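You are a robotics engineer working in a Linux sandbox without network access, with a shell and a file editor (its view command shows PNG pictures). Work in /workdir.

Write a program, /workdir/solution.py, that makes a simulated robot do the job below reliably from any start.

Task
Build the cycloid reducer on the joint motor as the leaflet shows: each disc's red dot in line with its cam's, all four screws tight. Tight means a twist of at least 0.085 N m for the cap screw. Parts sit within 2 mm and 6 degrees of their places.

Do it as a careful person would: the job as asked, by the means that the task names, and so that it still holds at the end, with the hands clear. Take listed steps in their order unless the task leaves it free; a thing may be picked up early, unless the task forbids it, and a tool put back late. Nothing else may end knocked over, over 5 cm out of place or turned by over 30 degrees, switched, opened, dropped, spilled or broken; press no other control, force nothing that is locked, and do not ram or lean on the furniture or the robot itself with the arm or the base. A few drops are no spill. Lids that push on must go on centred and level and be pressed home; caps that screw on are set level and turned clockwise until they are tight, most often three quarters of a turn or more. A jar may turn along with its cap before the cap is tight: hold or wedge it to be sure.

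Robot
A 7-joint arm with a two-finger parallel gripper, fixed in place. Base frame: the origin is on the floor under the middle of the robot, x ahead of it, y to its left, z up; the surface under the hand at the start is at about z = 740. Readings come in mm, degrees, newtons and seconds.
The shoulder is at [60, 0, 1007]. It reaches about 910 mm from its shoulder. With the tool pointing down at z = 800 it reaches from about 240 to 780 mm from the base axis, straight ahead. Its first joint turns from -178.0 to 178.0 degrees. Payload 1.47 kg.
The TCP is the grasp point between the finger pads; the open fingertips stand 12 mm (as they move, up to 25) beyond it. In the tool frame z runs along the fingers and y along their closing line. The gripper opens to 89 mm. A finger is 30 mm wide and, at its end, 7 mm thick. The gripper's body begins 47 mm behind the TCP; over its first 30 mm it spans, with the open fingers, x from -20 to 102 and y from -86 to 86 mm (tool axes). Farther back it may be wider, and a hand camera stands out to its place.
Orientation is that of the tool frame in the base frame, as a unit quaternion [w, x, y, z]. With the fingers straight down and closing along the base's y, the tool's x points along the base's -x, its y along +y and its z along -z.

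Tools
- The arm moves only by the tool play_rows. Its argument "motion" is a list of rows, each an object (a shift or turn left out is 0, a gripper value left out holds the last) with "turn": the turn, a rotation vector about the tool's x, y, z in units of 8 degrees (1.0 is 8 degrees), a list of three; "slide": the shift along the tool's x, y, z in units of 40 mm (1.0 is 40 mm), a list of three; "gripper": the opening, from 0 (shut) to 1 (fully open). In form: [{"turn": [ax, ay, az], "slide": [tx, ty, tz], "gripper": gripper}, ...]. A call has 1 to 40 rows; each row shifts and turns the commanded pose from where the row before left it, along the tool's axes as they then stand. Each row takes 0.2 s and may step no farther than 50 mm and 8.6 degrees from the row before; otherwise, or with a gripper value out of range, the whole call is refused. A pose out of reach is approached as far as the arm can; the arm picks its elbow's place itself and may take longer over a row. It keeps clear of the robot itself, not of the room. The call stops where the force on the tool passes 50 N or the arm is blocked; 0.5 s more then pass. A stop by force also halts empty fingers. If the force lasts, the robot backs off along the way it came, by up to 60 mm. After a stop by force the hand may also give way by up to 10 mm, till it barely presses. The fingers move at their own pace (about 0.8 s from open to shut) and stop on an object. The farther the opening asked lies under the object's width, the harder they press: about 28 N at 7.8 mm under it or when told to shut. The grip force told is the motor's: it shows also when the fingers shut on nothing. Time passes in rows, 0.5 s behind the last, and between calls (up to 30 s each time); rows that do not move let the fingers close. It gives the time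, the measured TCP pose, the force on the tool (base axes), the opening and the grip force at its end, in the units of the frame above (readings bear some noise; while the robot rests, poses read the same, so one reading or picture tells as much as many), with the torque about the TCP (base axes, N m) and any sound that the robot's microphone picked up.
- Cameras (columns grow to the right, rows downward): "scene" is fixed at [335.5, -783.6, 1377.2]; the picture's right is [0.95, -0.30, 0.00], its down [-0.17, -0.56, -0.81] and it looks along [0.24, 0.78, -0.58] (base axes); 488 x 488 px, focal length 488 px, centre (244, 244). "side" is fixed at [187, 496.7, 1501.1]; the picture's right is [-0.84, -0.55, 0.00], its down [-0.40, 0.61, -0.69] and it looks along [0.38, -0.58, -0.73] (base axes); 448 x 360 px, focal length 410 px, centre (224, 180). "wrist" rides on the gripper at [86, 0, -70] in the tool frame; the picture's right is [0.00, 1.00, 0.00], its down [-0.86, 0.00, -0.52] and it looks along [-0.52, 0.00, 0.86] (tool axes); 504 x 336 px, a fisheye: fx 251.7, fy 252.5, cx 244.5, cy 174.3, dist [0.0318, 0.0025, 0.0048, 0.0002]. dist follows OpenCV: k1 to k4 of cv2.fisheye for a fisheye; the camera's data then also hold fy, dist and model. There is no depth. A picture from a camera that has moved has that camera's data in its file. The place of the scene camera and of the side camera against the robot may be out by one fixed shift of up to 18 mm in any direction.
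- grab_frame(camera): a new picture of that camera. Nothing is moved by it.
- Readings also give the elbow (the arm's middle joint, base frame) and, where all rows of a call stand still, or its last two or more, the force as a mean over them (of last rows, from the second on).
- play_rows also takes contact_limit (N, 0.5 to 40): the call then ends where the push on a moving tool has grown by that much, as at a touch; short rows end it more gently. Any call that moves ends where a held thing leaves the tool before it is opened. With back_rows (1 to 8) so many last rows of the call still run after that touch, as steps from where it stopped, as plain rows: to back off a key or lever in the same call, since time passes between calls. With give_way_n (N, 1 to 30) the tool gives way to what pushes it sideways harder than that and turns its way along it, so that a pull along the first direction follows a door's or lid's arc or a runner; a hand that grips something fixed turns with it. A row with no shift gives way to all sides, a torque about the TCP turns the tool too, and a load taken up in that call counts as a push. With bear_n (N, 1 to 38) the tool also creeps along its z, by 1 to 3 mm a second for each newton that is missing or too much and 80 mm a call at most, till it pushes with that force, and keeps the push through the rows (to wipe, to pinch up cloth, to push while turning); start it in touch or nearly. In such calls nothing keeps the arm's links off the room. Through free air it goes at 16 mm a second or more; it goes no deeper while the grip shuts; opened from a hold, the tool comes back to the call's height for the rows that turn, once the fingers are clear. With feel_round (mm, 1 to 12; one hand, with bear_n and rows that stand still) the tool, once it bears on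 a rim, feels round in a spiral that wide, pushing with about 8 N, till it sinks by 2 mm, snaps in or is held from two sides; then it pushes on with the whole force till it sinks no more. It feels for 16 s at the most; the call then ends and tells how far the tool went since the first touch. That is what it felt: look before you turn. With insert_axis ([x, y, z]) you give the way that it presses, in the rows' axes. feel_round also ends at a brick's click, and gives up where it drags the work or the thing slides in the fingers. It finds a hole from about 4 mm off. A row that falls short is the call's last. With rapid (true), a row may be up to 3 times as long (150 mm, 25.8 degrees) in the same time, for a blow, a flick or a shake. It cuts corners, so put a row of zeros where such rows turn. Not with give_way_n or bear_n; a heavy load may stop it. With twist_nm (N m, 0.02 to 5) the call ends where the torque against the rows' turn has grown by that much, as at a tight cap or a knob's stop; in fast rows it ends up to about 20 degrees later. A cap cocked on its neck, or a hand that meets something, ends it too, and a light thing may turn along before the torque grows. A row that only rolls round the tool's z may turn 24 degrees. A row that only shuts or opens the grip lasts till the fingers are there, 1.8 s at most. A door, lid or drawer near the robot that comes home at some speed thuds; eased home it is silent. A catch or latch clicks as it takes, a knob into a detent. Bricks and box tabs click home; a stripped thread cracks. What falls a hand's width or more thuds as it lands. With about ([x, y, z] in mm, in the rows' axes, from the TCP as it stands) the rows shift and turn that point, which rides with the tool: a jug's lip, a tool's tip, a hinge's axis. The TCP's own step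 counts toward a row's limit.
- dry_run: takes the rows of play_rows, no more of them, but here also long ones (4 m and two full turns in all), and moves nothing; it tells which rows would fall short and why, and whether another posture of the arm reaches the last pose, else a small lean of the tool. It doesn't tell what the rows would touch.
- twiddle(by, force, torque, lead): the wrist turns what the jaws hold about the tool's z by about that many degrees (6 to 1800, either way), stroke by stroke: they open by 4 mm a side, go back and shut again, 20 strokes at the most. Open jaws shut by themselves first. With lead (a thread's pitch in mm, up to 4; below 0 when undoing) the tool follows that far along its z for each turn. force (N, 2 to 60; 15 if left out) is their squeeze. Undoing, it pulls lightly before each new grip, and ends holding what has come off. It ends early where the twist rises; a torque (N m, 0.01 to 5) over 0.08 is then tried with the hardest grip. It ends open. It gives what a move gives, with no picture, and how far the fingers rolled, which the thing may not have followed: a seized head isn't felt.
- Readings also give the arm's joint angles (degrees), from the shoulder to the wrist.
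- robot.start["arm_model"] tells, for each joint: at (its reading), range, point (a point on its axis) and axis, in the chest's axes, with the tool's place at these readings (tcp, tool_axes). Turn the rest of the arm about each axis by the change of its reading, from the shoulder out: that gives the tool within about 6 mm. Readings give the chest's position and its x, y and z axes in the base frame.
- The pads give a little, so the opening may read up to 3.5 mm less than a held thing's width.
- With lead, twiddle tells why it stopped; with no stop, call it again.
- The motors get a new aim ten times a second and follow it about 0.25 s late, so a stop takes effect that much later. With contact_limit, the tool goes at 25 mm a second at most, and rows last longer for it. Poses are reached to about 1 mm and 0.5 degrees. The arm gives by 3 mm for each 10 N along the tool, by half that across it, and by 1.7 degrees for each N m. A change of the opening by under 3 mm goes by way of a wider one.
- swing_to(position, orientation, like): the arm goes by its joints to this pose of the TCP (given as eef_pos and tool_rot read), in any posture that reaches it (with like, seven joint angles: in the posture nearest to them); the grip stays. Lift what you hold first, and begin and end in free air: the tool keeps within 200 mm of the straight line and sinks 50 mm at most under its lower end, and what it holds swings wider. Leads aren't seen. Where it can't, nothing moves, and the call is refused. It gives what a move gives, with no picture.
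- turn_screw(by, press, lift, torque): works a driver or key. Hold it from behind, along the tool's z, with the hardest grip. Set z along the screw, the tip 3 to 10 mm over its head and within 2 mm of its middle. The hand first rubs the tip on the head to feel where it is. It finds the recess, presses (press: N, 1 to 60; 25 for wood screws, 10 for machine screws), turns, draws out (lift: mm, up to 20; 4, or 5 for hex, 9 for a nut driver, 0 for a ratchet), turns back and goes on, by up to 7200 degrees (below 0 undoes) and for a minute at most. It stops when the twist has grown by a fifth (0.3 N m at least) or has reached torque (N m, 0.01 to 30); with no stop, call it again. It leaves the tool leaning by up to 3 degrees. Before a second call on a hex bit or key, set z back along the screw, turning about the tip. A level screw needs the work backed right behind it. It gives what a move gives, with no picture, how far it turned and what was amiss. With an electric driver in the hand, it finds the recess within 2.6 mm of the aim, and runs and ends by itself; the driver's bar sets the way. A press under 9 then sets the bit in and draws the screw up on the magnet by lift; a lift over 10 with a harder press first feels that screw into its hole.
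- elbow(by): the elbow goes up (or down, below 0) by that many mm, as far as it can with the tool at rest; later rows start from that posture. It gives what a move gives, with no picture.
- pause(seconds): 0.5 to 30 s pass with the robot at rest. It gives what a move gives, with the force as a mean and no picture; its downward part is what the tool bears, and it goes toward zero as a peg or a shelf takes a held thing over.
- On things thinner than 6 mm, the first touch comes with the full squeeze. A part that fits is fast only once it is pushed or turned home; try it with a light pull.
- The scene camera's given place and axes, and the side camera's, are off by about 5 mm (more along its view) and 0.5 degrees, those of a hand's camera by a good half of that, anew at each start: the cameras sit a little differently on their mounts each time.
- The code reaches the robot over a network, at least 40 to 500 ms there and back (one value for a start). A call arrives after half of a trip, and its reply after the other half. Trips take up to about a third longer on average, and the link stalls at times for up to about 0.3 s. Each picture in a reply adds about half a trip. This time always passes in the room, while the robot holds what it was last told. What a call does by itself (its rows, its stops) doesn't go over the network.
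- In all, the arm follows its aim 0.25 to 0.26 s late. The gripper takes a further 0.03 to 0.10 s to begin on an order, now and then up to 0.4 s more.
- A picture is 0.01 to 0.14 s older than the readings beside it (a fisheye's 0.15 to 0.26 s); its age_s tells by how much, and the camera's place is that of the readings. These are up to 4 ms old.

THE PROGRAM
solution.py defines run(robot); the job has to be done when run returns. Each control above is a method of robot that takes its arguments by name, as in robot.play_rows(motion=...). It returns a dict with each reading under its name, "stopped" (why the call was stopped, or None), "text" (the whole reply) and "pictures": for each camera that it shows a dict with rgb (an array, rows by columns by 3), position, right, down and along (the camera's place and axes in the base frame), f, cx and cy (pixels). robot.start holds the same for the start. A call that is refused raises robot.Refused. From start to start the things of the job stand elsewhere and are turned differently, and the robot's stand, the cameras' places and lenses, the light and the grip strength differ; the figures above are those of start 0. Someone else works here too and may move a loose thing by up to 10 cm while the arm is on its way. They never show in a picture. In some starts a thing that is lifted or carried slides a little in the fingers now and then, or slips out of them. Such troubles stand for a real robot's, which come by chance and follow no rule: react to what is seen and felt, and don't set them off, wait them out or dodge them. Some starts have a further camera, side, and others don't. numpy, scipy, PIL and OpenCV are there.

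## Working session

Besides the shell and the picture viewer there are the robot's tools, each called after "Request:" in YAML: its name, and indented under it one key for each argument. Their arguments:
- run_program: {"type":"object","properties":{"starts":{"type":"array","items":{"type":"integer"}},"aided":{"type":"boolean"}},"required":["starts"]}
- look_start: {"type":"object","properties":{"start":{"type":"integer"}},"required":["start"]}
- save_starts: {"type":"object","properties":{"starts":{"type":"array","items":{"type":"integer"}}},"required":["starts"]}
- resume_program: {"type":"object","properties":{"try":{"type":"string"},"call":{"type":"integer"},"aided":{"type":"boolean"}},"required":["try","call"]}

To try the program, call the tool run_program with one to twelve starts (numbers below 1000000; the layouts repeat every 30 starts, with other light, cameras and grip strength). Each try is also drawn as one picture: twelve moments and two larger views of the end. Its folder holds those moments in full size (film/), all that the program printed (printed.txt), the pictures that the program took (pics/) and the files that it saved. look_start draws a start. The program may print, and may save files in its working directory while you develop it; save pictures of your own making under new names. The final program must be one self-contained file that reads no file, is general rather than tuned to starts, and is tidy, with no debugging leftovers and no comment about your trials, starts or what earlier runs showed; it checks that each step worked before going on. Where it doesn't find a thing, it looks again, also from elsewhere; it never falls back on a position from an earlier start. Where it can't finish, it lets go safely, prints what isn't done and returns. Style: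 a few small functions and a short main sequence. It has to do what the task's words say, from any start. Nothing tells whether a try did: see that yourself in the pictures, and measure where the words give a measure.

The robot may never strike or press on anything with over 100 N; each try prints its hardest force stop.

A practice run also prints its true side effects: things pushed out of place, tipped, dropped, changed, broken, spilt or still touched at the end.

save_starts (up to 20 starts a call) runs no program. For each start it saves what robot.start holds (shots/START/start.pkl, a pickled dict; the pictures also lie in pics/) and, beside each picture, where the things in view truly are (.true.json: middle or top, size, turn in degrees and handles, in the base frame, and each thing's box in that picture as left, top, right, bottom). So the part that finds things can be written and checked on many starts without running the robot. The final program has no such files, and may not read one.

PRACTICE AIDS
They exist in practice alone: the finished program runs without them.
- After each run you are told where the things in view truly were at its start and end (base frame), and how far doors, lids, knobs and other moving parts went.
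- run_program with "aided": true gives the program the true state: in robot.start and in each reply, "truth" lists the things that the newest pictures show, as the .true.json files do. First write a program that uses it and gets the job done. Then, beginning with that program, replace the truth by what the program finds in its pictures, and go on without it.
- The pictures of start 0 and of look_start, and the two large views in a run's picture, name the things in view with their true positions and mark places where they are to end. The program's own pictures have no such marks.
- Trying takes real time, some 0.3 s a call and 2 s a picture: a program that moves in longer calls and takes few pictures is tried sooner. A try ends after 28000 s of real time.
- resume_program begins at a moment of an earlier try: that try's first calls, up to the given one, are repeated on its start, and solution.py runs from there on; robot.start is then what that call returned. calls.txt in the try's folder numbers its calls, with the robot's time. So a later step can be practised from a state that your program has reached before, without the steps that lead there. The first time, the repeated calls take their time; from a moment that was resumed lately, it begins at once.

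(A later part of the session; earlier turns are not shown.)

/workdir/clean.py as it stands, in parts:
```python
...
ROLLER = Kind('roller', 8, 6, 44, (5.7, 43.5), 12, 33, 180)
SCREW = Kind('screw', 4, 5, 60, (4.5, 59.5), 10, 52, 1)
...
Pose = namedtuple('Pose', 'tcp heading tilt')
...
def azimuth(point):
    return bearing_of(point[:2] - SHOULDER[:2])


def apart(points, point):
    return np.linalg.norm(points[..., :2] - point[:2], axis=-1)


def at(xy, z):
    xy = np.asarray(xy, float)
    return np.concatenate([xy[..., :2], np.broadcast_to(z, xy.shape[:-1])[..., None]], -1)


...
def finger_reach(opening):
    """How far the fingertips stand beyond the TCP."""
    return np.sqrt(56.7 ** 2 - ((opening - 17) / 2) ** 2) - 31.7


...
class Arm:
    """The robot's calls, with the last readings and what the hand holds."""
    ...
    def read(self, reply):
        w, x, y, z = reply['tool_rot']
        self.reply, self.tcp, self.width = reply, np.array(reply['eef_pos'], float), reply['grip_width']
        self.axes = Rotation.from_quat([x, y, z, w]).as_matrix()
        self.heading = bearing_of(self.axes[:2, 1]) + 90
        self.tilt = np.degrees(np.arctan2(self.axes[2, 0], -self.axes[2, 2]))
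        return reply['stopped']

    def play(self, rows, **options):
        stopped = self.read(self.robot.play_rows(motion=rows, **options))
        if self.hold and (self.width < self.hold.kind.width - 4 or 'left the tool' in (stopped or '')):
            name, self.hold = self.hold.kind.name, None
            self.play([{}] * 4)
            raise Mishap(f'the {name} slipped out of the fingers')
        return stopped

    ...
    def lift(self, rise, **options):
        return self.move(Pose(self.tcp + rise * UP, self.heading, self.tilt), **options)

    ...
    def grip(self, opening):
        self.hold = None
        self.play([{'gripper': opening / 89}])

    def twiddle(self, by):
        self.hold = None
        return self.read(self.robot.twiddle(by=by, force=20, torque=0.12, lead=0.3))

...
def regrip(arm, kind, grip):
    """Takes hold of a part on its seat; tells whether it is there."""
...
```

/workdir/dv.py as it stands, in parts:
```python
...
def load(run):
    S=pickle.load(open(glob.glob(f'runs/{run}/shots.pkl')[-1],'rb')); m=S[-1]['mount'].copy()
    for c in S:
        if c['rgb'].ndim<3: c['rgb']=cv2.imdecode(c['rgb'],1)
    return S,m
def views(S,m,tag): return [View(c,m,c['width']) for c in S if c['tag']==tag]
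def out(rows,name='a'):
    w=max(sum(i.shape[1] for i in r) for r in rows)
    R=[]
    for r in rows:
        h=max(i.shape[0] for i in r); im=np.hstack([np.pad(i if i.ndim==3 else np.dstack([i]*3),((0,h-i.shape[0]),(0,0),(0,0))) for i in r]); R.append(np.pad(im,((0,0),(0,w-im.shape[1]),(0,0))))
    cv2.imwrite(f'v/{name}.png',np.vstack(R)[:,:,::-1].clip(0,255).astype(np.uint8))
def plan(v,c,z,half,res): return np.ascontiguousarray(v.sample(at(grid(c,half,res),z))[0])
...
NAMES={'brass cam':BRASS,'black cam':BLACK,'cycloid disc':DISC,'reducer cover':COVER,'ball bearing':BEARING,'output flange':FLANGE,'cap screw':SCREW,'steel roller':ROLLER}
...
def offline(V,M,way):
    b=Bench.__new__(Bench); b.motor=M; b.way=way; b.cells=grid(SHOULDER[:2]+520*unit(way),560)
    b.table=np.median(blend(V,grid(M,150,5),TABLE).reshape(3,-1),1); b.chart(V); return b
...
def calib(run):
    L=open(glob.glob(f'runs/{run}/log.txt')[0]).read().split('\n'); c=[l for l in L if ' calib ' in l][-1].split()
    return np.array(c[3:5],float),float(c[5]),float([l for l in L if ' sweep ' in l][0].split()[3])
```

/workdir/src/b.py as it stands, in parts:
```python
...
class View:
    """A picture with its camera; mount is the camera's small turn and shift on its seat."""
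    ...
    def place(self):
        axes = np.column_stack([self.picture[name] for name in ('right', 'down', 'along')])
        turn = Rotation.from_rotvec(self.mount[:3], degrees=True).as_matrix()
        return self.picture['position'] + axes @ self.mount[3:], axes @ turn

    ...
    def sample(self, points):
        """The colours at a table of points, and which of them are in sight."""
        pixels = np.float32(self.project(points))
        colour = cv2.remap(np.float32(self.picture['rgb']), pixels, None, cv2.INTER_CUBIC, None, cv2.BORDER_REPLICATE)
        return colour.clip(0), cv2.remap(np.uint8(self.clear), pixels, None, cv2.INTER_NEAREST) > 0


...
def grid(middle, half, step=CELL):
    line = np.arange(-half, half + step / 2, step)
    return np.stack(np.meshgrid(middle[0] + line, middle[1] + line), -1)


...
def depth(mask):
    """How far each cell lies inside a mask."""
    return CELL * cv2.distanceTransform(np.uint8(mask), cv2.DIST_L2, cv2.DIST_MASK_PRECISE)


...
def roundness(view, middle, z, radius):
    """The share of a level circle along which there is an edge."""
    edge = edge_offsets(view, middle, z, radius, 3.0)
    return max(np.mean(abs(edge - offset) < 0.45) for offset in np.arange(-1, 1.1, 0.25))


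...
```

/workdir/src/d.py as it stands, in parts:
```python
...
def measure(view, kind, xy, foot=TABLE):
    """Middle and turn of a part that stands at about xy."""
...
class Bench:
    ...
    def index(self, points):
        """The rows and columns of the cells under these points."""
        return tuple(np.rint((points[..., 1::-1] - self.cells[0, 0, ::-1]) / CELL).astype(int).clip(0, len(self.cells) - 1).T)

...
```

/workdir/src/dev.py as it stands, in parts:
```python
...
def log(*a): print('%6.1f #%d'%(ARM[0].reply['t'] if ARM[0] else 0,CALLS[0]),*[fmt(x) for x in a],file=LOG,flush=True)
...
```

```bash
cd /workdir && grep -h "twiddle {'by': 1800" runs/020_start{91,94,100,127,147}/log.txt runs/019_start{95,113}/log.txt| awk '{printf "%s%s ", $19, ($20=="the")?"T\n":""}' | head -40; echo; grep "SLIP" runs/020_*/log.txt | cut -c1-330
```

```text
w w w w w w w w w w w w w w w w w w w w w w w w w w w w w w w w w w w w w w w w w w w w w w w w w w w w w w w w w w w w w w w 
runs/020_start105/log.txt: 371.5 #205 SLIP disc [637.0 -25.5 897.1] fit
runs/020_start105/log.txt: 371.5 #206 SLIP truth (((776.0 45.0 745.0) 20.0 0) ((607.0 -71.0 807.0) -90.0 0))
runs/020_start105/log.txt: 481.1 #266 SLIP disc [776.1 43.7 894.6] set_down
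runs/020_start105/log.txt: 481.1 #267 SLIP truth (((777.0 38.0 745.0) 23.0 0) ((607.0 -71.0 807.0) -90.0 0))
runs/020_start105/log.txt:1295.9 #726 SLIP lying_roller [661.2 76.9 812.8] set_down
runs/020_start105/log.txt:1295.9 #727 SLIP truth (((642.0 -70.0 814.0) 122.0 0) ((572.0 -70.0 814.0) 116.0 0) ((632.0 -46.0 814.0) -119.0 0) ((587.0 86.0 746.0) -90.0 90) ((582.0 -45.0 814.0) -54.0 180) ((607.0 -105.0 814.0) -1.0 0) ((632.0 -95.0 814.0) 8.0 0) ((607.0 -35.0 814.0) -50.0 0))
runs/020_start105/log.txt:1431.1 #800 SLIP lying_roller [633.9 84.8 905.1] set_down
runs/020_start105/log.txt:1431.1 #801 SLIP truth (((642.0 -70.0 814.0) 122.0 0) ((632.0 -46.0 814.0) -119.0 0) ((640.0 105.0 746.0) -113.0 90) ((582.0 -45.0 814.0) -54.0 180) ((607.0 -105.0 814.0) -1.0 0) ((632.0 -95.0 814.0) 8.0 0) ((607.0 -35.0 814.0) -50.0 0))
runs/020_start105/log.txt:2037.3 #1080 SLIP screw [543.7 -367.0 944.4] fit
runs/020_start105/log.txt:2037.3 #1081 SLIP truth (((550.0 -331.0 776.0) -32.0 87) ((644.0 -33.0 827.0) -5.0 0) ((570.0 -33.0 827.0) 31.0 0) ((644.0 -108.0 827.0) 26.0 0))
runs/020_start121/log.txt: 551.3 #355 SLIP black_cam [338.0 378.9 896.7] set_down
runs/020_start121/log.txt: 551.3 #356 SLIP truth (((339.0 379.0 807.0) -43.0 0) ((333.0 380.0 832.0) -45.0 32))
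runs/020_start147/log.txt: 730.8 #477 SLIP bearing [366.1 368.7 894.3] fit
runs/020_start147/log.txt: 730.8 #478 SLIP truth (((363.0 265.0 745.0) 97.0 0))
runs/020_start91/log.txt: 363.1 #227 SLIP roller [484.6 419.5 926.4] fit
runs/020_start91/log.txt: 363.1 #228 SLIP truth (((359.0 556.0 762.0) -152.0 0) ((332.0 250.0 762.0) 133.0 0) ((279.0 316.0 762.0) -149.0 0) ((109.0 398.0 762.0) -28.0 0) ((223.0 634.0 762.0) 170.0 0) ((251.0 437.0 762.0) -81.0 0) ((109.0 634.0 762.0) -17.0 0) ((472.0 431.0 746.0) -139.0 90))
runs/020_start91/log.txt: 665.2 #437 SLIP roller [332.5 250.6 927.2] fit
runs/020_start91/log.txt: 665.2 #438 SLIP truth (((313.0 404.0 814.0) -166.0 0) ((341.0 269.0 746.0) 155.0 90) ((362.0 404.0 814.0) -76.0 0) ((362.0 355.0 814.0) -62.0 0) ((372.0 380.0 814.0) -180.0 0) ((313.0 355.0 814.0) -66.0 0) ((109.0 634.0 762.0) -17.0 0) ((472.0 431.0 746.0) -139.0 90))
runs/020_start96/log.txt: 645.9 #466 SLIP flange [340.8 234.4 931.3] fit
runs/020_start96/log.txt: 645.9 #467 SLIP truth (((470.0 215.0 763.0) -137.0 120))
runs/020_start98/log.txt: 234.9 #135 SLIP disc [529.1 324.3 900.4] set_down
runs/020_start98/log.txt: 234.9 #136 SLIP truth (((646.0 174.0 745.0) -28.0 0) ((657.0 286.0 745.0) -173.0 0))
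runs/020_start98/log.txt: 717.2 #434 SLIP roller [578.3 -45.4 925.8] fit
runs/020_start98/log.txt: 717.2 #435 SLIP truth (((632.0 -95.0 814.0) 100.0 0) ((587.0 256.0 762.0) -172.0 0) ((642.0 -70.0 814.0) 137.0 0) ((607.0 -35.0 814.0) -150.0 0) ((521.0 11.0 746.0) 67.0 90) ((426.0 104.0 762.0) -15.0 0) ((572.0 -70.0 814.0) -79.0 0) ((607.0 -105.0 814.0) -173.0 0))
```

```bash
cd /workdir && ls runs/020_start93/film; grep -h "twiddle {'by': 1800" runs/020_start{91,94,100,127,147}/log.txt runs/019_start{95,113}/log.txt| sed 's/.* w [0-9.]* //; s/ the twist.*/T|/' | tr '\n' ' '; python3 - <<'E'
import cv2,glob,numpy as np
f=sorted(glob.glob('/workdir/runs/020_start93/film/*'))
im=[cv2.imread(x) for x in f[-4:]]
h=min(i.shape[0] for i in im); cv2.imwrite('/workdir/v/a.png',np.hstack([cv2.resize(i,None,fx=480/i.shape[0],fy=480/i.shape[0]) for i in im]))
E
```

```text
00_0s.png
01_34s.png
02_108s.png
03_151s.png
04_221s.png
05_304s.png
06_464s.png
07_640s.png
08_791s.png
09_930s.png
10_1224s.png
11_1485s.png
1130.0  286.0T| 1071.0  336.0T| 1130.0  318.0T| 1130.0  98.0T| 1101.0  320.0T| 1107.0  247.0T| 1127.0  264.0T| 1140.0  312.0T| 1105.0  361.0T| 1140.0  311.0T| 1150.0  312.0T| 1160.0  293.0T| 1160.0  311.0T| 1130.0  311.0T| 1140.0  312.0T| 1045.0  399.0T| 1130.0  311.0T| 1130.0  315.0T| 1130.0  285.0T| 769.0  531.0  64.0T| 1150.0  380.0  600.0T| 1160.0  717.0  254.0T| 1150.0  881.0  69.0T| 1160.0  1032.0T| 1089.0  1030.0  64.0T| 1110.0  1032.0T| 1160.0  810.0  174.0T| 1130.0  1080.0  11.0T| 
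```

View /workdir/v/a.png

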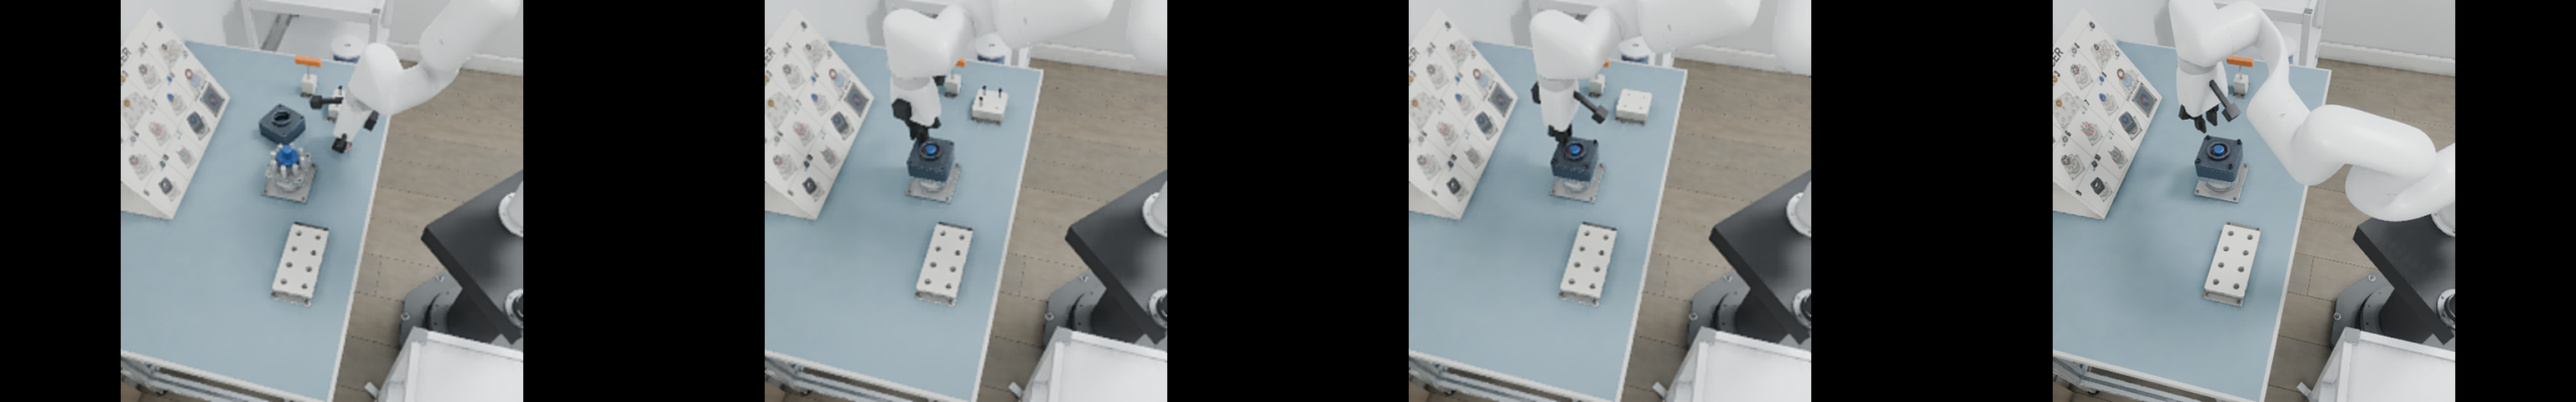

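```bash
cd /workdir && python3 -c "
import cv2
i=cv2.imread('runs/020_start93/film.png'); print(i.shape); h=i.shape[0]; cv2.imwrite('v/a.png',i[int(h*.55):])"; grep -n "round\|chart\|find" runs/020_start122/log.txt | tail -22 | cut -c1-260
```

```text
(1000, 1280, 3)
146: 704.4 #450   find roller [444.4 471.8] 0.0 shot 81 true [-0.4 0.2 762.0] 28.0 0 (740.0 784.0)
156: 741.5 #471   round [359.8 642.0] shot 82 rol[0.0 0.0]1.4
157: 752.0 #479   round [209.8 225.0] shot 85 rol[3.0 -63.0]1.0 rol[0.0 0.0]1.1 rol[0.0 -27.0]1.0
158: 765.8 #487   round [212.8 151.5] shot 88 rol[7.5 -42.0]1.6 rol[7.5 -52.5]1.6 rol[7.5 -63.0]1.6 rol[-10.5 67.5]1.0 rol[0.0 0.0]1.1 rol[0.0 10.5]1.0 rol[-3.0 46.5]1.0
159: 779.5 #495   round [220.3 109.5] shot 91 rol[6.0 -28.5]1.6 rol[6.0 -39.0]1.6 rol[6.0 -51.0]1.6 rol[4.5 -63.0]1.6 rol[-12.0 57.0]1.2 rol[-12.0 67.5]1.2 rol[-12.0 45.0]1.1 rol[-12.0 34.5]1.1 rol[0.0 0.0]1.6 rol[0.0 -10.5]1.6
160: 793.3 #503   round [220.3 99.0] shot 94 rol[6.0 -27.0]1.6 rol[6.0 -37.5]1.6 rol[6.0 -16.5]1.6 rol[4.5 -48.0]1.6 rol[-10.5 60.0]1.2 rol[6.0 -63.0]1.2 rol[-10.5 46.5]1.1 rol[0.0 0.0]1.6
161: 807.2 #511   round [226.3 72.0] shot 97 rol[0.0 -45.0]1.6 rol[0.0 -34.5]1.6 rol[-12.0 63.0]1.2 rol[0.0 -63.0]1.2 rol[-12.0 52.5]1.2 rol[0.0 0.0]1.6 rol[0.0 -10.5]1.6 rol[0.0 10.5]1.6 rol[-1.5 -21.0]1.6
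162: 821.3 #519   round [226.3 61.5] shot 100 rol[0.0 -36.0]1.6 rol[0.0 -25.5]1.6 rol[-10.5 64.5]1.2 rol[-10.5 54.0]1.2 rol[0.0 -64.5]1.2 rol[0.0 -54.0]1.1 rol[0.0 0.0]1.6 rol[0.0 21.0]1.6 rol[-1.5 -10.5]1.6
163: 835.7 #527   round [226.3 82.5] shot 103 rol[0.0 -39.0]1.6 rol[0.0 -28.5]1.6 rol[0.0 -49.5]1.6 rol[-13.5 63.0]1.2 rol[0.0 -64.5]1.2 rol[-13.5 49.5]1.2 rol[-10.5 33.0]1.2 rol[0.0 0.0]1.6
166: 889.1 #570 chart cov[505 75]2.1 fla[571 274]2.1 bea[352 201]2.5 rol[493 357]1.8 rol[235 -111]1.0 scr[343 33]1.7 scr[343 76]1.7 scr[300 31]1.6 scr[301 76]1.5
167: 914.4 #574   round [493.3 357.0] shot 125 rol[-3.0 1.5]1.8
168: 929.7 #582   round [235.3 -111.0] shot 128 cov[-19.5 25.5]1.9 rol[0.0 0.0]1.0
171: 983.6 #625 chart cov[505 73]2.1 fla[571 276]2.0 bea[352 201]2.4 rol[493 358]1.8 rol[355 -144]1.3 rol[738 -131]1.3 rol[726 -131]1.2 rol[714 -131]1.2 rol[700 -131]1.2 rol[757 -131]1.2 rol[343 -144]1.2 rol[327 -144]1.2 rol[316 -144]1.1 scr[345 76]1.7 scr[345
172:1012.1 #629   round [493.3 358.5] shot 150 rol[-3.0 0.0]1.8
173:1027.6 #637   round [355.3 -144.0] shot 153 rol[0.0 0.0]1.3 rol[-12.0 0.0]1.2 rol[-28.5 0.0]1.2 rol[-39.0 0.0]1.1
174:1039.1 #645   round [737.8 -130.5] shot 156 rol[0.0 0.0]1.3 rol[-12.0 0.0]1.2 rol[-24.0 0.0]1.2 rol[-37.5 0.0]1.2 rol[19.5 0.0]1.2
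175:1048.3 #653   round [725.8 -130.5] shot 159 rol[0.0 0.0]1.2 rol[-12.0 0.0]1.2 rol[-25.5 0.0]1.2 rol[31.5 0.0]1.2
176:1057.4 #661   round [713.8 -130.5] shot 162 rol[0.0 0.0]1.2 rol[-13.5 0.0]1.2 rol[43.5 0.0]1.2
177:1067.8 #669   round [700.3 -130.5] shot 165 rol[0.0 0.0]1.2 rol[57.0 0.0]1.2
178:1077.7 #677   round [757.3 -130.5] shot 168 rol[0.0 0.0]1.2
179:1088.3 #685   round [343.3 -144.0] shot 171 rol[0.0 0.0]1.2 rol[-16.5 0.0]1.2 rol[-27.0 0.0]1.1
180:1093.5 #688 ! find Stuck('no roller was found')
```

View /workdir/v/a.png

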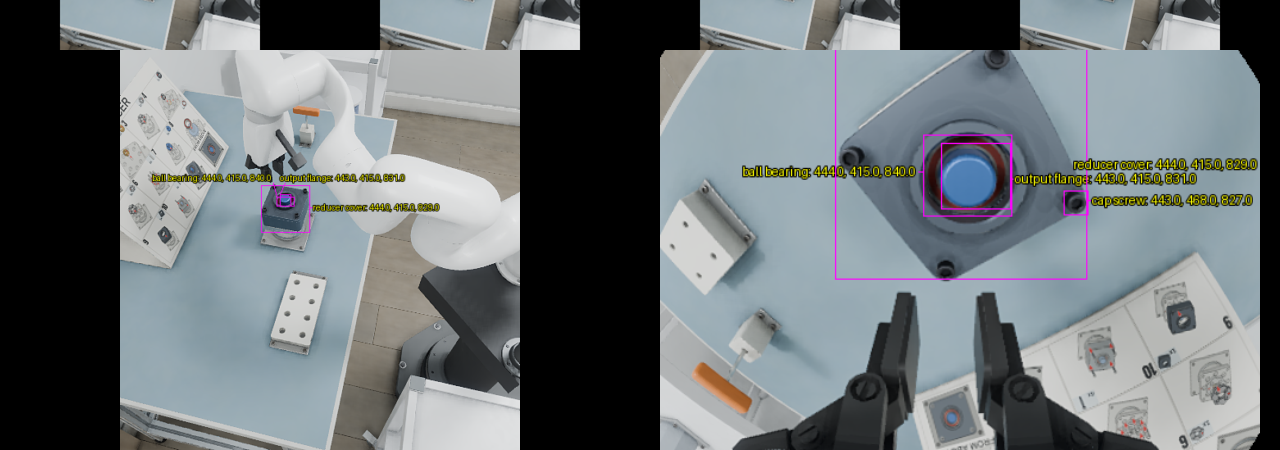

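```bash
cd /workdir && cat > t18.py <<'E'
from dv import *
S,m=load('020_start122'); R=[]
for i in (127,152):
    v=View(S[i],m,S[i]['width']); print(S[i]['tag'],S[i]['tcp'],v.place()[0])
    xy0=np.array([490.3,358.5]); xy,_=measure(v,ROLLER,xy0); print(xy,roundness(v,xy,783.5,5.7),roundness(v,np.array([495,359.]),783.5,5.7))
    R+=[S[i]['rgb'],plan(v,np.array([495,359.]),783.5,21,.125)]
out([R[:2],R[2:]])
print([l for l in open('runs/020_start122/log.txt') if '49' in l and 'round [49' in l])
E
python3 t18.py
```

```text
look_down [541.9 314.5 832.2] [489.71 356.48 919.21]
[491.84 357.33] 0.1111111111111111 0.5555555555555556
look_down [542.2 313.5 831.5] [490.14 355.29 918.7 ]
[492.7  357.72] 0.1388888888888889 0.6388888888888888
[' 351.8 #217   round [493.3 357.0] shot 49 rol[-3.0 1.5]1.8 rol[6.0 -55.5]1.8\n', ' 486.2 #307   round [499.3 301.5] shot 61 fla[61.5 -21.0]1.4 rol[-1.5 -1.5]1.8 rol[-6.0 54.0]1.8\n', ' 530.7 #335   round [493.3 355.5] shot 64 rol[-1.5 0.0]1.8\n', ' 914.4 #574   round [493.3 357.0] shot 125 rol[-3.0 1.5]1.8\n', '1012.1 #629   round [493.3 358.5] shot 150 rol[-3.0 0.0]1.8\n']
```

View /workdir/v/a.png

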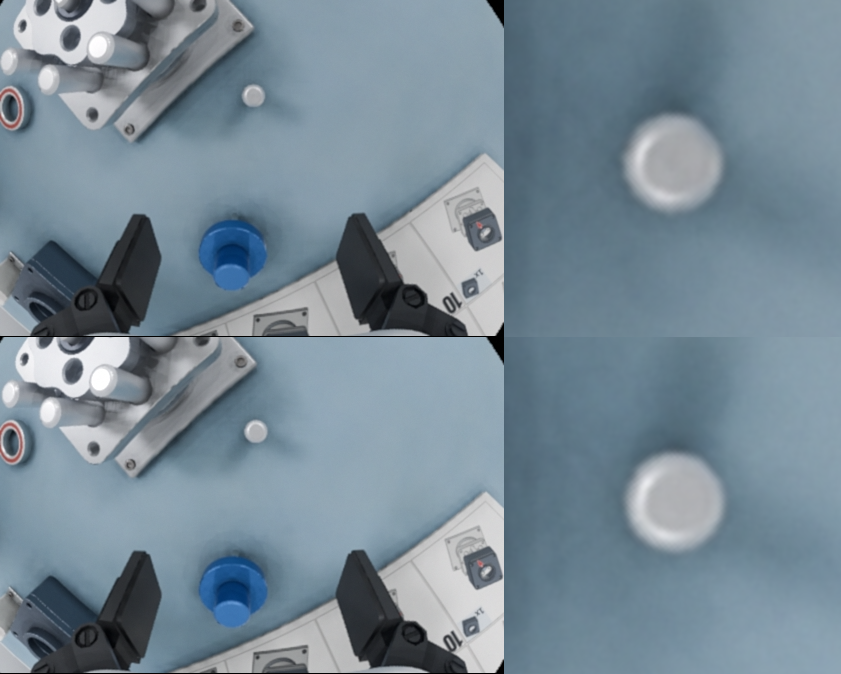

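```bash
cd /workdir && awk '$1>690' runs/020_start98/log.txt | cut -c1-230 | head -60; echo; awk '$1>1085 && $1<1150' runs/020_start100/log.txt | cut -c1-200
```

```text
 693.9 #418   round [436.5 71.2] shot 86 rol[0.0 0.0]1.8 rol[-10.5 31.5]1.8
 697.9 #421   find roller [436.6 71.2] 0.0 shot 88 true [0.4 0.8 762.0] -164.0 0 (740.0 784.0)
 697.9 #421   pose [436.6 71.2 797.9] rel -1 t 0 risk 0.00
 702.2 #425     free [436.8 72.0 812.6] F [-1.0 -0.6 -0.8]
 708.7 #430     free [435.6 71.1 797.1] F [0.7 -1.0 -0.8]
 711.9 #431   held (roller [0.3 -0.0 57.4] -9.8 0) w 11.7 [-1.0 2.0 12.0 147.0 -1.0 30.0 2.0]
 713.4 #433     sound heard: thud
 713.4 #433     play_rows {} [578.5 -45.6 925.8] F [-0.3 0.1 0.7] w 0.9  stopped in row 5: the held thing left the tool; the commanded pose is now the measured one
 717.2 #434 SLIP roller [578.3 -45.4 925.8] fit
 717.2 #435 SLIP truth (((632.0 -95.0 814.0) 100.0 0) ((587.0 256.0 762.0) -172.0 0) ((642.0 -70.0 814.0) 137.0 0) ((607.0 -35.0 814.0) -150.0 0) ((521.0 11.0 746.0) 67.0 90) ((426.0 104.0 762.0) -15.0 0) ((572.0 -70.0 814.0) -79.
 720.8 #437   unwind [-8.0 -15.0 2.0 122.0 1.0 73.0 -0.0]
 765.2 #475 sweep -5.0
 765.2 #475 chart cov[701 -202]2.0 fla[486 -94]1.6 bea[486 -2]1.9 rol[587 256]1.8 rol[426 104]1.6 rol[567 -529]1.1 rol[630 -529]1.0 scr[500 -323]1.6 scr[543 -367]1.6 scr[543 -322]1.6 scr[500 -367]1.6 scr[699 -530]1.0
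 792.5 #479   round [586.5 255.7] shot 108 rol[0.0 -1.5]1.8
 796.4 #482   find roller [587.3 255.9] 0.0 shot 110 true [-0.3 0.1 762.0] -172.0 0 (740.0 784.0)
 796.4 #482   pose [587.3 255.9 797.9] rel 4 t 0 risk 0.00
 801.3 #486     free [587.3 257.1 815.6] F [0.0 -0.4 -0.7]
 808.5 #491     free [586.0 256.4 798.9] F [0.5 0.6 -0.4]
 811.4 #492   held (roller [0.8 0.0 59.0] -30.2 0) w 12.0 [22.0 34.0 5.0 100.0 -3.0 47.0 -2.0]
 815.2 #495     free [582.8 -42.2 884.6] F [0.2 -0.1 -0.5]
 821.7 #500     touch [580.8 -47.8 870.7] F [-0.3 -0.7 -0.3]
 824.5 #501     play_rows {'bear_n': 9, 'give_way_n': 1.5, 'insert_axis': [0.00031018921542140705, 0.004462722260578953, 0.9999899938962767]} [581.7 -46.7 859.9] F [-0.7 1.5 7.2] w 12.0  
 826.5 #502     touch [584.0 -44.0 849.2] F [-0.5 -0.1 0.9]
 829.2 #502   sink True [2.8 2.2 -1.8] rel 50
 831.8 #504 FIT roller
 837.6 #509   round [426.0 104.2] shot 111 rol[0.0 0.0]1.8
 841.7 #512   find roller [426.4 103.2] 0.0 shot 113 true [-0.4 0.8 762.0] -15.0 0 (740.0 784.0)
 841.7 #512   pose [426.4 103.2 797.9] rel 4 t 0 risk 0.00
 846.7 #516     free [427.3 104.7 812.1] F [-0.4 0.6 -0.4]
 850.0 #518     free [425.6 104.6 797.1] F [0.1 0.3 -0.2]
 853.2 #519   held (roller [0.2 0.0 57.4] -20.0 0) w 11.9 [4.0 2.0 12.0 147.0 -0.0 31.0 -4.0]
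 857.3 #522     free [630.0 -45.6 881.2] F [-0.7 0.0 0.1]
 863.0 #526     touch [631.1 -45.2 849.3] F [-0.3 -0.1 0.1]
 867.7 #526   sink True [-0.1 0.3 -0.1] rel -40
 870.5 #528 FIT roller
 876.6 #533   round [567.0 -528.8] shot 114 rol[0.0 0.0]1.1 rol[63.0 0.0]1.0
 886.6 #541   round [630.0 -528.8] shot 117 rol[0.0 0.0]1.0 scr[69.0 -1.5]1.0
 895.2 #546   unwind [-5.0 -16.0 0.0 123.0 -0.0 73.0 -0.0]
 939.5 #584 sweep -5.0
 939.5 #584 chart cov[699 -203]2.0 fla[486 -94]1.6 bea[486 -2]1.8 scr[500 -367]1.7 scr[543 -323]1.6 scr[543 -367]1.6 scr[500 -323]1.5
 965.9 #586   unwind [-5.0 -15.0 -0.0 122.0 -0.0 73.0 0.0]
1009.6 #624 sweep -5.0
1009.6 #624 chart cov[699 -202]2.0 fla[486 -94]1.5 bea[486 -2]1.9 scr[543 -367]1.7 scr[543 -323]1.6 scr[500 -367]1.6 scr[500 -323]1.5
1009.6 #624 ! find Stuck('no roller was found')
1009.6 #624 ! fit Stuck('no roller was found')
1035.9 #626 END

1085.6 #792     free [593.6 -366.5 817.0] F [-1.0 0.0 0.2]
1088.1 #793   held (screw [-0.6 -0.0 77.5] 29.5 0) w 10.2 [-25.0 45.0 -14.0 78.0 12.0 58.0 -11.0]
1092.8 #796     free [621.6 -31.3 922.2] F [-0.3 -0.2 0.5]
1097.3 #801     touch [620.9 -32.2 918.3] F [-0.1 0.2 0.9]
1099.0 #802     play_rows {'bear_n': 10, 'feel_round': 3, 'insert_axis': [-0.0008989886377824951, -0.00558172056436509, 0.999984017979773]} [619.4 -33.3 871.7] F [-0.2 0.0 0.4] w 9.7  stopped in row 3
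1110.6 #802   sink False [-0.9 -1.4 -3.8] rel 75
1115.1 #806     free [620.1 -32.1 922.7] F [0.3 -0.4 0.2]
1117.3 #808     touch [619.5 -32.4 871.4] F [-3.4 0.3 1.7]
1123.6 #808   sink False [-0.8 -0.5 -4.1] rel 75
1126.3 #809   pose [594.6 -367.0 817.5] rel -6 t 0 risk 0.00
1132.0 #813     free [594.3 -366.9 854.2] F [0.3 0.7 0.5]
1136.9 #818     free [594.5 -367.2 823.6] F [0.5 0.1 -0.6]
1140.8 #818   sink False [-0.1 -0.2 -5.9] rel -5
1144.0 #820   set down [594.2 -366.6]
1148.6 #822   unwind [-2.0 -15.0 -0.0 122.0 0.0 73.0 0.0]
```

```bash
cd /workdir && cat > t19.py <<'E'
from dv import *
R=[]
for run,p,z in (('020_start98',(521,11),746),('020_start105',(550,-331),776),('020_start96',(488,208),763),('020_start98',(589,-30),808)):
    S,m=load(run); V=[View(c,m,c['width']) for c in S[-19:]]; p=np.array(p,float)
    V=[v for v in V if v.sample(at(grid(p,2,2),z))[1].all()]
    V.sort(key=lambda v:apart(v.place()[0],p)); print([int(apart(v.place()[0],p)) for v in V])
    R.append([plan(v,p,z,70,.5) for v in V[:4]])
out(R)
E
python3 t19.py; grep -h "sink True" runs/020_*/log.txt | tr -d '[]' | awk '{d=sqrt($5*$5+$6*$6); if(d>1.6||$7<-1.7||$7>1.2) print}'; grep -c "sink True" runs/020_*/log.txt | wc -l
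```

```text
[51, 131, 175, 210, 213, 291, 301, 307, 317, 357, 364, 489, 509]
[3, 5, 6, 9, 13, 15, 17, 31, 33, 36, 44, 44, 44, 54, 55, 55, 63, 64, 65]
[9, 45, 54, 76, 161, 218, 343, 382, 497, 540, 634]
[31, 180, 184, 198, 254, 331, 350, 387]
 868.6 #524   sink True 0.5 -1.1 -2.6 rel 75
1020.2 #567   sink True 0.8 -1.0 -2.4 rel 75
 496.2 #256   sink True 1.0 0.3 2.1 rel -14
 950.3 #517   sink True -0.6 -0.2 -2.9 rel -35
 405.5 #285   sink True 1.4 -0.8 -0.0 rel 82
 348.1 #203   sink True 0.8 0.5 -1.8 rel 111
 829.2 #502   sink True 2.8 2.2 -1.8 rel 50
12
```

View /workdir/v/a.png

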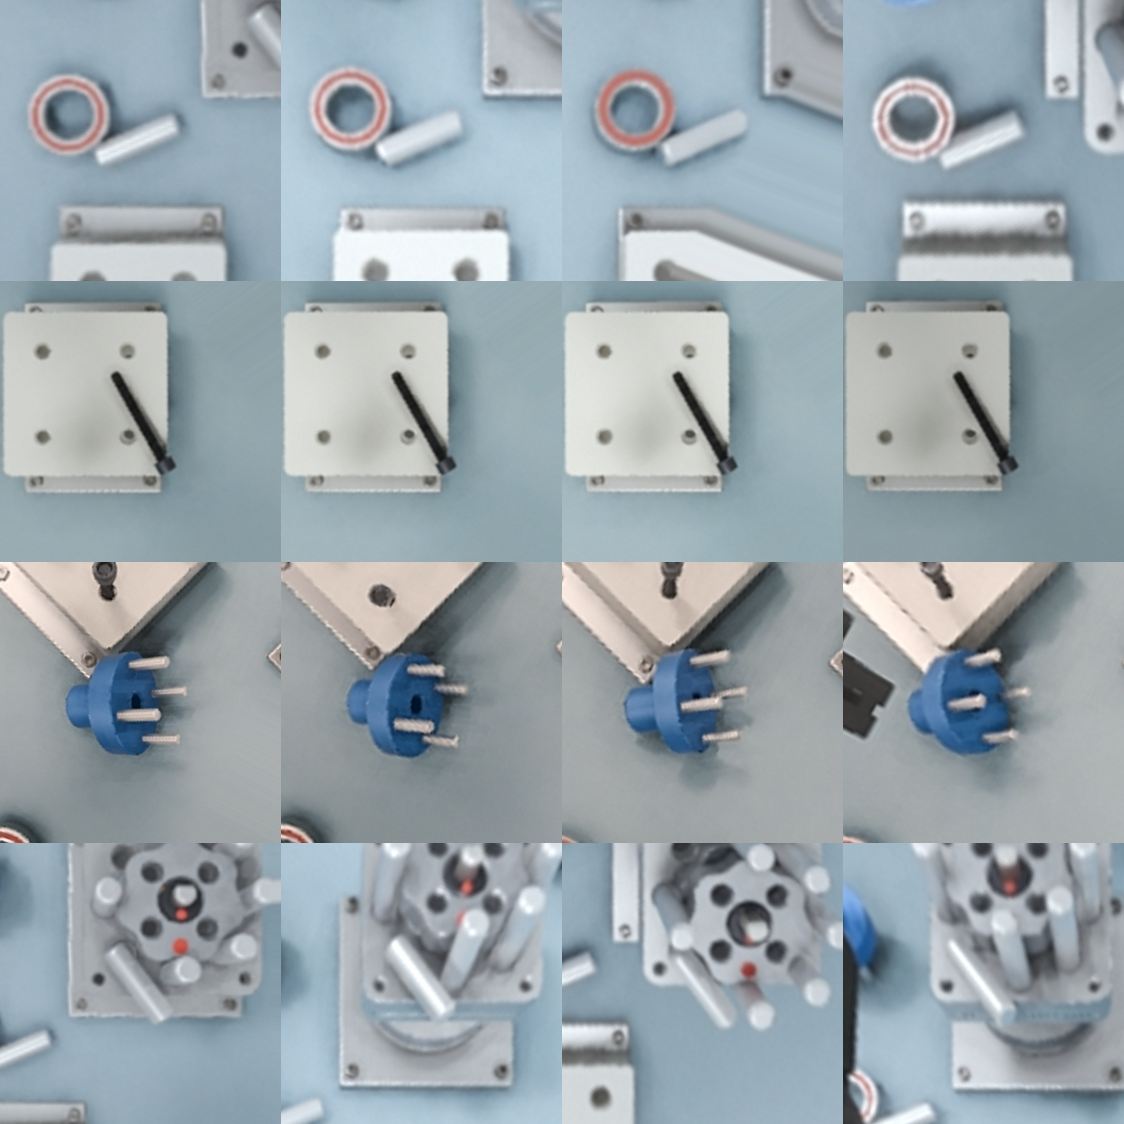

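```bash
cd /workdir && cat clean.py > solution.py && cat >> solution.py <<'E'


def run(robot):
    arm=Arm(robot)
    def show(tag): print(tag,arm.tcp.round(1),round(arm.heading-azimuth(arm.tcp)),np.round(arm.reply['joint angles']),np.round(arm.reply['elbow']),'w',arm.width,'M',arm.reply['moment'],arm.reply.get('fingers rolled'),arm.reply['stopped'])
    show('start')
    for xy,rel,tq in (((496.2,415.4),75,0.1),((390.4,415.4),0,0.1)):
        xy=np.array(xy); grip=Pose(at(xy,873.2),azimuth(xy)+rel,0)
        print(regrip(arm,SCREW,grip)); show('grip')
        for i in range(6):
            arm.read(robot.twiddle(by=600,force=20,torque=tq,lead=0.3)); show('tw')
            if arm.reply['stopped']:
                print(arm.reply['text'][:600]); break
        for tq in (0.11,0.12):
            arm.read(robot.twiddle(by=120,force=20,torque=tq,lead=0.3)); show('tw %.2f'%tq)
        arm.lift(18, step=10); arm.grip(0); arm.lift(-20, step=2, contact_limit=3); print('top',arm.tcp[2]-finger_reach(0))
        arm.lift(20)
E
```

```text
(no output)
```

Request:
resume_program:
  try: "020_start93"
  call: 708
  aided: true

```text
start 93: the program ran to its end; ended at 1457 s after 32 calls; force stops 0; side effects: none; picture: runs/021_start93/film.png
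truly, at the start (base frame, mm): brass cam middle [311.0, 683.0, 745.0], turned 114.0 degrees; cycloid disc middle [413.0, 563.0, 745.0], turned -114.0 degrees; black cam middle [403.0, 743.0, 745.0], turned 37.0 degrees; cycloid disc middle [172.0, 706.0, 745.0], turned 79.0 degrees; steel roller middle [429.0, 282.0, 762.0], turned -144.0 degrees; steel roller middle [389.0, 336.0, 762.0], turned 179.0 degrees; steel roller middle [401.0, 268.0, 762.0], turned -121.0 degrees; steel roller middle [329.0, 346.0, 762.0], turned -146.0 degrees; steel roller middle [343.0, 306.0, 762.0], turned 132.0 degrees; steel roller middle [337.0, 650.0, 762.0], turned -69.0 degrees; steel roller middle [491.0, 325.0, 762.0], turned 162.0 degrees; steel roller middle [245.0, 618.0, 762.0], turned -123.0 degrees; output flange middle [479.0, 214.0, 767.0], turned 74.0 degrees; ball bearing middle [602.0, 519.0, 745.0], turned 87.0 degrees; reducer cover middle [600.0, 350.0, 767.0], turned 111.0 degrees; cap screw middle [609.0, 161.0, 772.0], turned -45.0 degrees
truly, at the end (base frame, mm): brass cam middle [444.0, 414.0, 807.0], turned -45.0 degrees; cycloid disc middle [444.0, 415.0, 807.0], turned -45.0 degrees; black cam middle [442.0, 417.0, 818.0], turned -45.0 degrees; cycloid disc middle [443.0, 416.0, 818.0], turned 135.0 degrees; steel roller middle [468.0, 440.0, 814.0], turned -50.0 degrees; steel roller middle [443.0, 451.0, 814.0], turned 128.0 degrees; steel roller middle [418.0, 390.0, 814.0], turned -27.0 degrees; steel roller middle [408.0, 415.0, 814.0], turned -117.0 degrees; steel roller middle [468.0, 390.0, 814.0], turned 127.0 degrees; steel roller middle [478.0, 415.0, 814.0], turned -59.0 degrees; steel roller middle [443.0, 380.0, 814.0], turned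 -158.0 degrees; steel roller middle [418.0, 440.0, 814.0], turned -148.0 degrees; output flange middle [443.0, 415.0, 831.0], turned 136.0 degrees; ball bearing middle [444.0, 415.0, 840.0], turned 104.0 degrees; reducer cover middle [444.0, 415.0, 829.0], turned 135.0 degrees; cap screw middle [443.0, 468.0, 827.0], turned 55.0 degrees
1.] w 9.6 M [-0.02, 0.03, 0.0] None None
tw [496.5 415.  872.5] 195 [ 61.  32. -22.  91.  13.  60. 157.] [ 175.  163. 1228.] w 15.6 M [-0.01, 0.0, 0.0] 600.0 None
tw [496.  415.4 872.6] -45 [40. 31.  5. 91. -4. 59. 47.] [ 208.  129. 1233.] w 15.9 M [0.01, 0.0, 0.04] 600.0 None
tw [495.2 415.3 871.9] -47 [39. 30.  6. 92. -4. 58. 50.] [ 208.  126. 1234.] w 15.2 M [0.01, -0.03, 0.06] 226.0 the twist at the wrist rose to the torque asked for
t: 1261.5
eef_pos: [495.2, 415.3, 871.9]
tool_rot: [0.0, 1.0, -0.031, 0.003]
force: [-0.3, 0.1, 0.4]
mean force: [-0.19, 0.09, 0.2]
moment: [0.01, -0.03, 0.06]
grip_width: 15.2
gripper_force: 0.0
joint angles: [39.0, 30.4, 5.8, 91.6, -3.8, 58.0, 49.7]
elbow: [208.2, 125.9, 1234.5]
chest position: [0.2, -0.1, 1007.0]
chest axes: [[1.0, 0.0, 0.0], [0.0, 1.0, 0.0], [0.0, 0.0, 1.0]]
fingers rolled: 226.0
strokes: 4
stopped: the twist at the wrist rose to the torque asked for
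tw 0.11 [496.1 415.3 872. ] 193 [ 55.  31. -15.  91.   9.  58. 162.] [ 182.  148. 1231.] w 14.9 M [-0.04, 0.0, 0.01] 120.0 None
tw 0.12 [496.5 415.8 872.4] 193 [ 55.  31. -14.  91.   8.  59. 162.] [ 184.  151. 1230.] w 14.9 M [0.0, 0.01, 0.01] 120.0 None
top 851.0407456346412
True
grip [390.1 415.  872.2] 0 [ 38.  18.  14. 111.  -5.  51.   4.] [ 157.   95. 1272.] w 9.7 M [-0.05, 0.01, 0.01] None None
tw [390.2 414.8 870.7] -60 [ 40.  18.  12. 112.  -3.  51.  63.] [ 155.   97. 1269.] w 15.7 M [0.01, 0.03, 0.01] 600.0 None
tw [389.9 414.7 870.5] -19 [ 33.  18.  19. 112.  -6.  50.  23.] [ 166.   90. 1272.] w 15.7 M [0.0, 0.0, -0.01] 600.0 None
tw [390.2 414.9 871.9] 104 [ 16.  21.  38. 111. -15.  52. -94.] [ 190.   72. 1265.] w 15.9 M [0.03, 0.01, 0.0] 204.0 the twist at the wrist rose to the torque asked for
t: 1433.4
eef_pos: [390.2, 414.9, 871.9]
tool_rot: [-0.007, 0.216, 0.976, 0.008]
force: [-0.5, 0.3, 0.5]
mean force: [-0.24, 0.14, -0.12]
moment: [0.03, 0.01, 0.0]
grip_width: 15.9
gripper_force: 0.0
joint angles: [16.4, 21.3, 38.0, 111.2, -14.9, 52.2, -93.5]
elbow: [189.8, 72.5, 1264.7]
chest position: [0.2, -0.1, 1007.0]
chest axes: [[1.0, 0.0, 0.0], [0.0, 1.0, 0.0], [0.0, 0.0, 1.0]]
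fingers rolled: 204.0
strokes: 5
stopped: the twist at the wrist rose to the torque asked for
tw 0.11 [390.2 414.7 871.7] -17 [ 33.  18.  20. 111.  -7.  51.  21.] [ 168.   88. 1270.] w 15.6 M [-0.01, -0.01, -0.02] 120.0 None
tw 0.12 [390.5 414.2 871.9] -136 [ 47.  17.   4. 112.  -0.  51. 136.] [ 151.  101. 1269.] w 14.8 M [0.0, 0.01, 0.02] 120.0 None
top 851.0407456346412
```

```bash
cd /workdir && cat clean.py > solution.py && cat >> solution.py <<'E'


def run(robot):
    arm=Arm(robot)
    def show(tag): print(tag,round(arm.heading-azimuth(arm.tcp)),np.round(arm.reply['joint angles'])[[2,6]],'w',arm.width,'G',arm.reply['gripper_force'],'M',arm.reply['moment'][2],arm.reply.get('fingers rolled'),arm.reply.get('strokes'),arm.reply['stopped'])
    for xy,rel,tq in (((496.2,415.4),0,0.12),((390.4,415.4),0,0.11)):
        xy=np.array(xy); grip=Pose(at(xy,873.2),azimuth(xy)+rel,0)
        regrip(arm,SCREW,grip); show('grip')
        for i in range(3):
            arm.read(robot.twiddle(by=900,force=60,torque=tq,lead=0.3)); show('tw')
            if arm.reply['stopped']: break
        for tq in (0.1,0.11,0.12,0.14):
            arm.read(robot.twiddle(by=90,force=60,torque=tq)); show('tw %.2f'%tq)
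        arm.play([{'turn':[0,0,(arm.reply['joint angles'][6])/-80]}]*10); show('back')
        arm.grip(0); M=[]
        for i in range(14):
            arm.play([{'turn':[0,0,.25*(i>3)]}]); M.append(arm.reply['moment'][2])
        print(M); show('own'); arm.grip(19)
        arm.lift(20)
E
```

```text
(no output)
```

Request:
resume_program:
  try: "020_start93"
  call: 708

```text
start 93: the program ran to its end; ended at 1696 s after 65 calls; force stops 0; side effects: none; picture: runs/022_start93/film.png
truly, at the start (base frame, mm): brass cam middle [311.0, 683.0, 745.0], turned 114.0 degrees; cycloid disc middle [413.0, 563.0, 745.0], turned -114.0 degrees; black cam middle [403.0, 743.0, 745.0], turned 37.0 degrees; cycloid disc middle [172.0, 706.0, 745.0], turned 79.0 degrees; steel roller middle [429.0, 282.0, 762.0], turned -144.0 degrees; steel roller middle [389.0, 336.0, 762.0], turned 179.0 degrees; steel roller middle [401.0, 268.0, 762.0], turned -121.0 degrees; steel roller middle [329.0, 346.0, 762.0], turned -146.0 degrees; steel roller middle [343.0, 306.0, 762.0], turned 132.0 degrees; steel roller middle [337.0, 650.0, 762.0], turned -69.0 degrees; steel roller middle [491.0, 325.0, 762.0], turned 162.0 degrees; steel roller middle [245.0, 618.0, 762.0], turned -123.0 degrees; output flange middle [479.0, 214.0, 767.0], turned 74.0 degrees; ball bearing middle [602.0, 519.0, 745.0], turned 87.0 degrees; reducer cover middle [600.0, 350.0, 767.0], turned 111.0 degrees; cap screw middle [609.0, 161.0, 772.0], turned -45.0 degrees
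truly, at the end (base frame, mm): output flange middle [443.0, 415.0, 831.0], turned 136.0 degrees; ball bearing middle [444.0, 415.0, 840.0], turned 104.0 degrees; reducer cover middle [444.0, 415.0, 829.0], turned 135.0 degrees; cap screw middle [443.0, 468.0, 827.0], turned 55.0 degrees; cap screw middle [443.0, 362.0, 827.0], turned 42.0 degrees; cap screw middle [496.0, 415.0, 823.0], turned 27.0 degrees; cap screw middle [390.0, 415.0, 823.0], turned 62.0 degrees; hex key middle [701.0, 207.0, 798.0], turned 45.0 degrees; leaflet middle [705.0, 631.0, 873.0], turned -43.0 degrees
grip 0 [-6. -3.] w 9.7 G 22.2 M 0.03 None None None
tw 180 [-21. 172.] w 16.4 G 0.0 M 0.03 900.0 6 None
tw 147 [-107.  176.] w 16.4 G 0.0 M 0.01 600.0 7 None
tw -48 [-93.  12.] w 16.1 G 0.0 M -0.01 11.0 2 the twist at the wrist rose to the torque asked for
tw 0.10 222 [-64. 111.] w 15.0 G 0.1 M 0.03 90.0 2 None
tw 0.11 192 [-62. 144.] w 16.0 G 0.0 M 0.02 79.0 4 the twist at the wrist rose to the torque asked for
tw 0.12 221 [-44. 122.] w 14.9 G 0.2 M 0.0 90.0 2 None
tw 0.14 179 [-46. 164.] w 16.3 G 0.0 M -0.01 90.0 3 None
back -17 [-15.  12.] w 16.3 G 0.1 M 0.05 None None None
[-0.04, 0.02, -0.04, 0.0, 0.01, 0.01, 0.0, 0.01, 0.04, 0.0, -0.03, -0.02, 0.04, -0.03]
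own -37 [-18.  31.] w 8.9 G 22.1 M -0.03 None None None
grip 0 [-9. -2.] w 9.7 G 21.3 M 0.03 None None None
tw 180 [-24. 173.] w 15.6 G 0.0 M 0.01 900.0 6 None
tw -13 [16. 17.] w 15.8 G 0.1 M 0.02 603.0 6 None
tw 44 [ 27. -38.] w 14.8 G 0.1 M 0.0 270.0 9 None
tw 0.10 9 [22. -3.] w 14.8 G 0.0 M 0.0 90.0 4 None
tw 0.11 -95 [ 8. 96.] w 16.3 G 0.1 M 0.01 90.0 4 None
tw 0.12 -124 [  5. 125.] w 15.7 G 0.1 M 0.01 90.0 2 None
tw 0.14 206 [  1. 154.] w 15.7 G 0.1 M -0.03 90.0 2 None
back 0 [22.  6.] w 15.7 G 0.0 M -0.02 None None None
[-0.02, -0.04, -0.01, -0.02, -0.03, -0.02, 0.0, -0.03, -0.02, -0.06, -0.03, -0.02, 0.04, 0.05]
own -20 [19. 25.] w 8.7 G 21.8 M 0.05 None None None
```

```bash
cd /workdir && python3 - <<'E'
import json
T=json.load(open('/workdir/shots/0/pics/000_scene.true.json'))['things']
seen=set()
for t in T:
    if t['name'] not in seen: seen.add(t['name']); print(t['name'],t['centre'],t['size'],t.get('foot_top_z'))
E
cat > t20.py <<'E'
from dv import *
for run in sorted(x.split('/')[1] for x in glob.glob('runs/020_*')):
    S,m=load(run); M,turn,way=calib(run); V=views(S,m,'sweep')[:19]; b=offline(V,M,way)
    T={}
    for c in S[:19]:
        for t in c['truth']: T[(t['name'],*np.round(np.array(t['centre'][:2])/8))]=t
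    T=[t for t in T.values() if t['name'] in NAMES]
    D=depth(b.top)-depth(~b.top)
    print(run,'true',sorted(int(D[b.index(np.array(t['centre']))]) for t in T)[:2],'false',[(p.kind.name,int(D[b.index(p.xy)])) for p in b.parts if p.kind is not SCREW and not any(apart(p.xy,np.array(t['centre']))<6 for t in T)],'miss',[(t['name'],t['centre']) for t in T if not any(apart(p.xy,np.array(t['centre']))<6 for p in b.parts)],sum(c['tag']=='sweep' for c in S)//19)
E
python3 t20.py
```

```text
brass cam [739.0, -217.0, 745.0] [20.0, 20.0, 10.0] [740.0, 750.0]
cycloid disc [438.0, 200.0, 745.0] [59.0, 60.0, 10.0] [740.0, 750.0]
black cam [743.0, -131.0, 745.0] [20.0, 20.0, 10.0] [740.0, 750.0]
steel roller [795.0, 105.0, 762.0] [12.0, 12.0, 44.0] [740.0, 784.0]
output flange [524.0, -180.0, 767.0] [50.0, 50.0, 55.0] [740.0, 795.0]
ball bearing [673.0, -148.0, 745.0] [40.0, 40.0, 10.0] [740.0, 750.0]
reducer cover [729.0, -311.0, 767.0] [92.0, 92.0, 54.0] [740.0, 794.0]
cap screw [544.0, -367.0, 772.0] [10.0, 10.0, 56.0] [744.0, 800.0]
020_start100 true [39, 48] false [('roller', 12), ('roller', 12), ('roller', 12), ('roller', 12)] miss [] 3
020_start105 true [4, 55] false [('roller', 12), ('roller', 12), ('roller', 12), ('roller', 12)] miss [('steel roller', [408.0, -39.0, 762.0])] 9
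020_start121 true [49, 50] false [] miss [] 5
020_start122 true [34, 78] false [] miss [] 3
020_start127 true [25, 30] false [('roller', 3)] miss [] 1
020_start129 true [23, 55] false [('roller', 1)] miss [] 1
020_start147 true [22, 27] false [('roller', 175)] miss [] 2
020_start91 true [50, 50] false [] miss [] 4
020_start93 true [55, 70] false [] miss [] 1
020_start94 true [34, 40] false [('roller', -3), ('roller', -3), ('roller', -3), ('roller', -3)] miss [('steel roller', [502.0, 235.0, 766.0])] 2
020_start96 true [63, 80] false [('brass cam', 78)] miss [('brass cam', [264.0, 279.0, 745.0])] 6
020_start98 true [22, 33] false [('roller', 160)] miss [] 5
```

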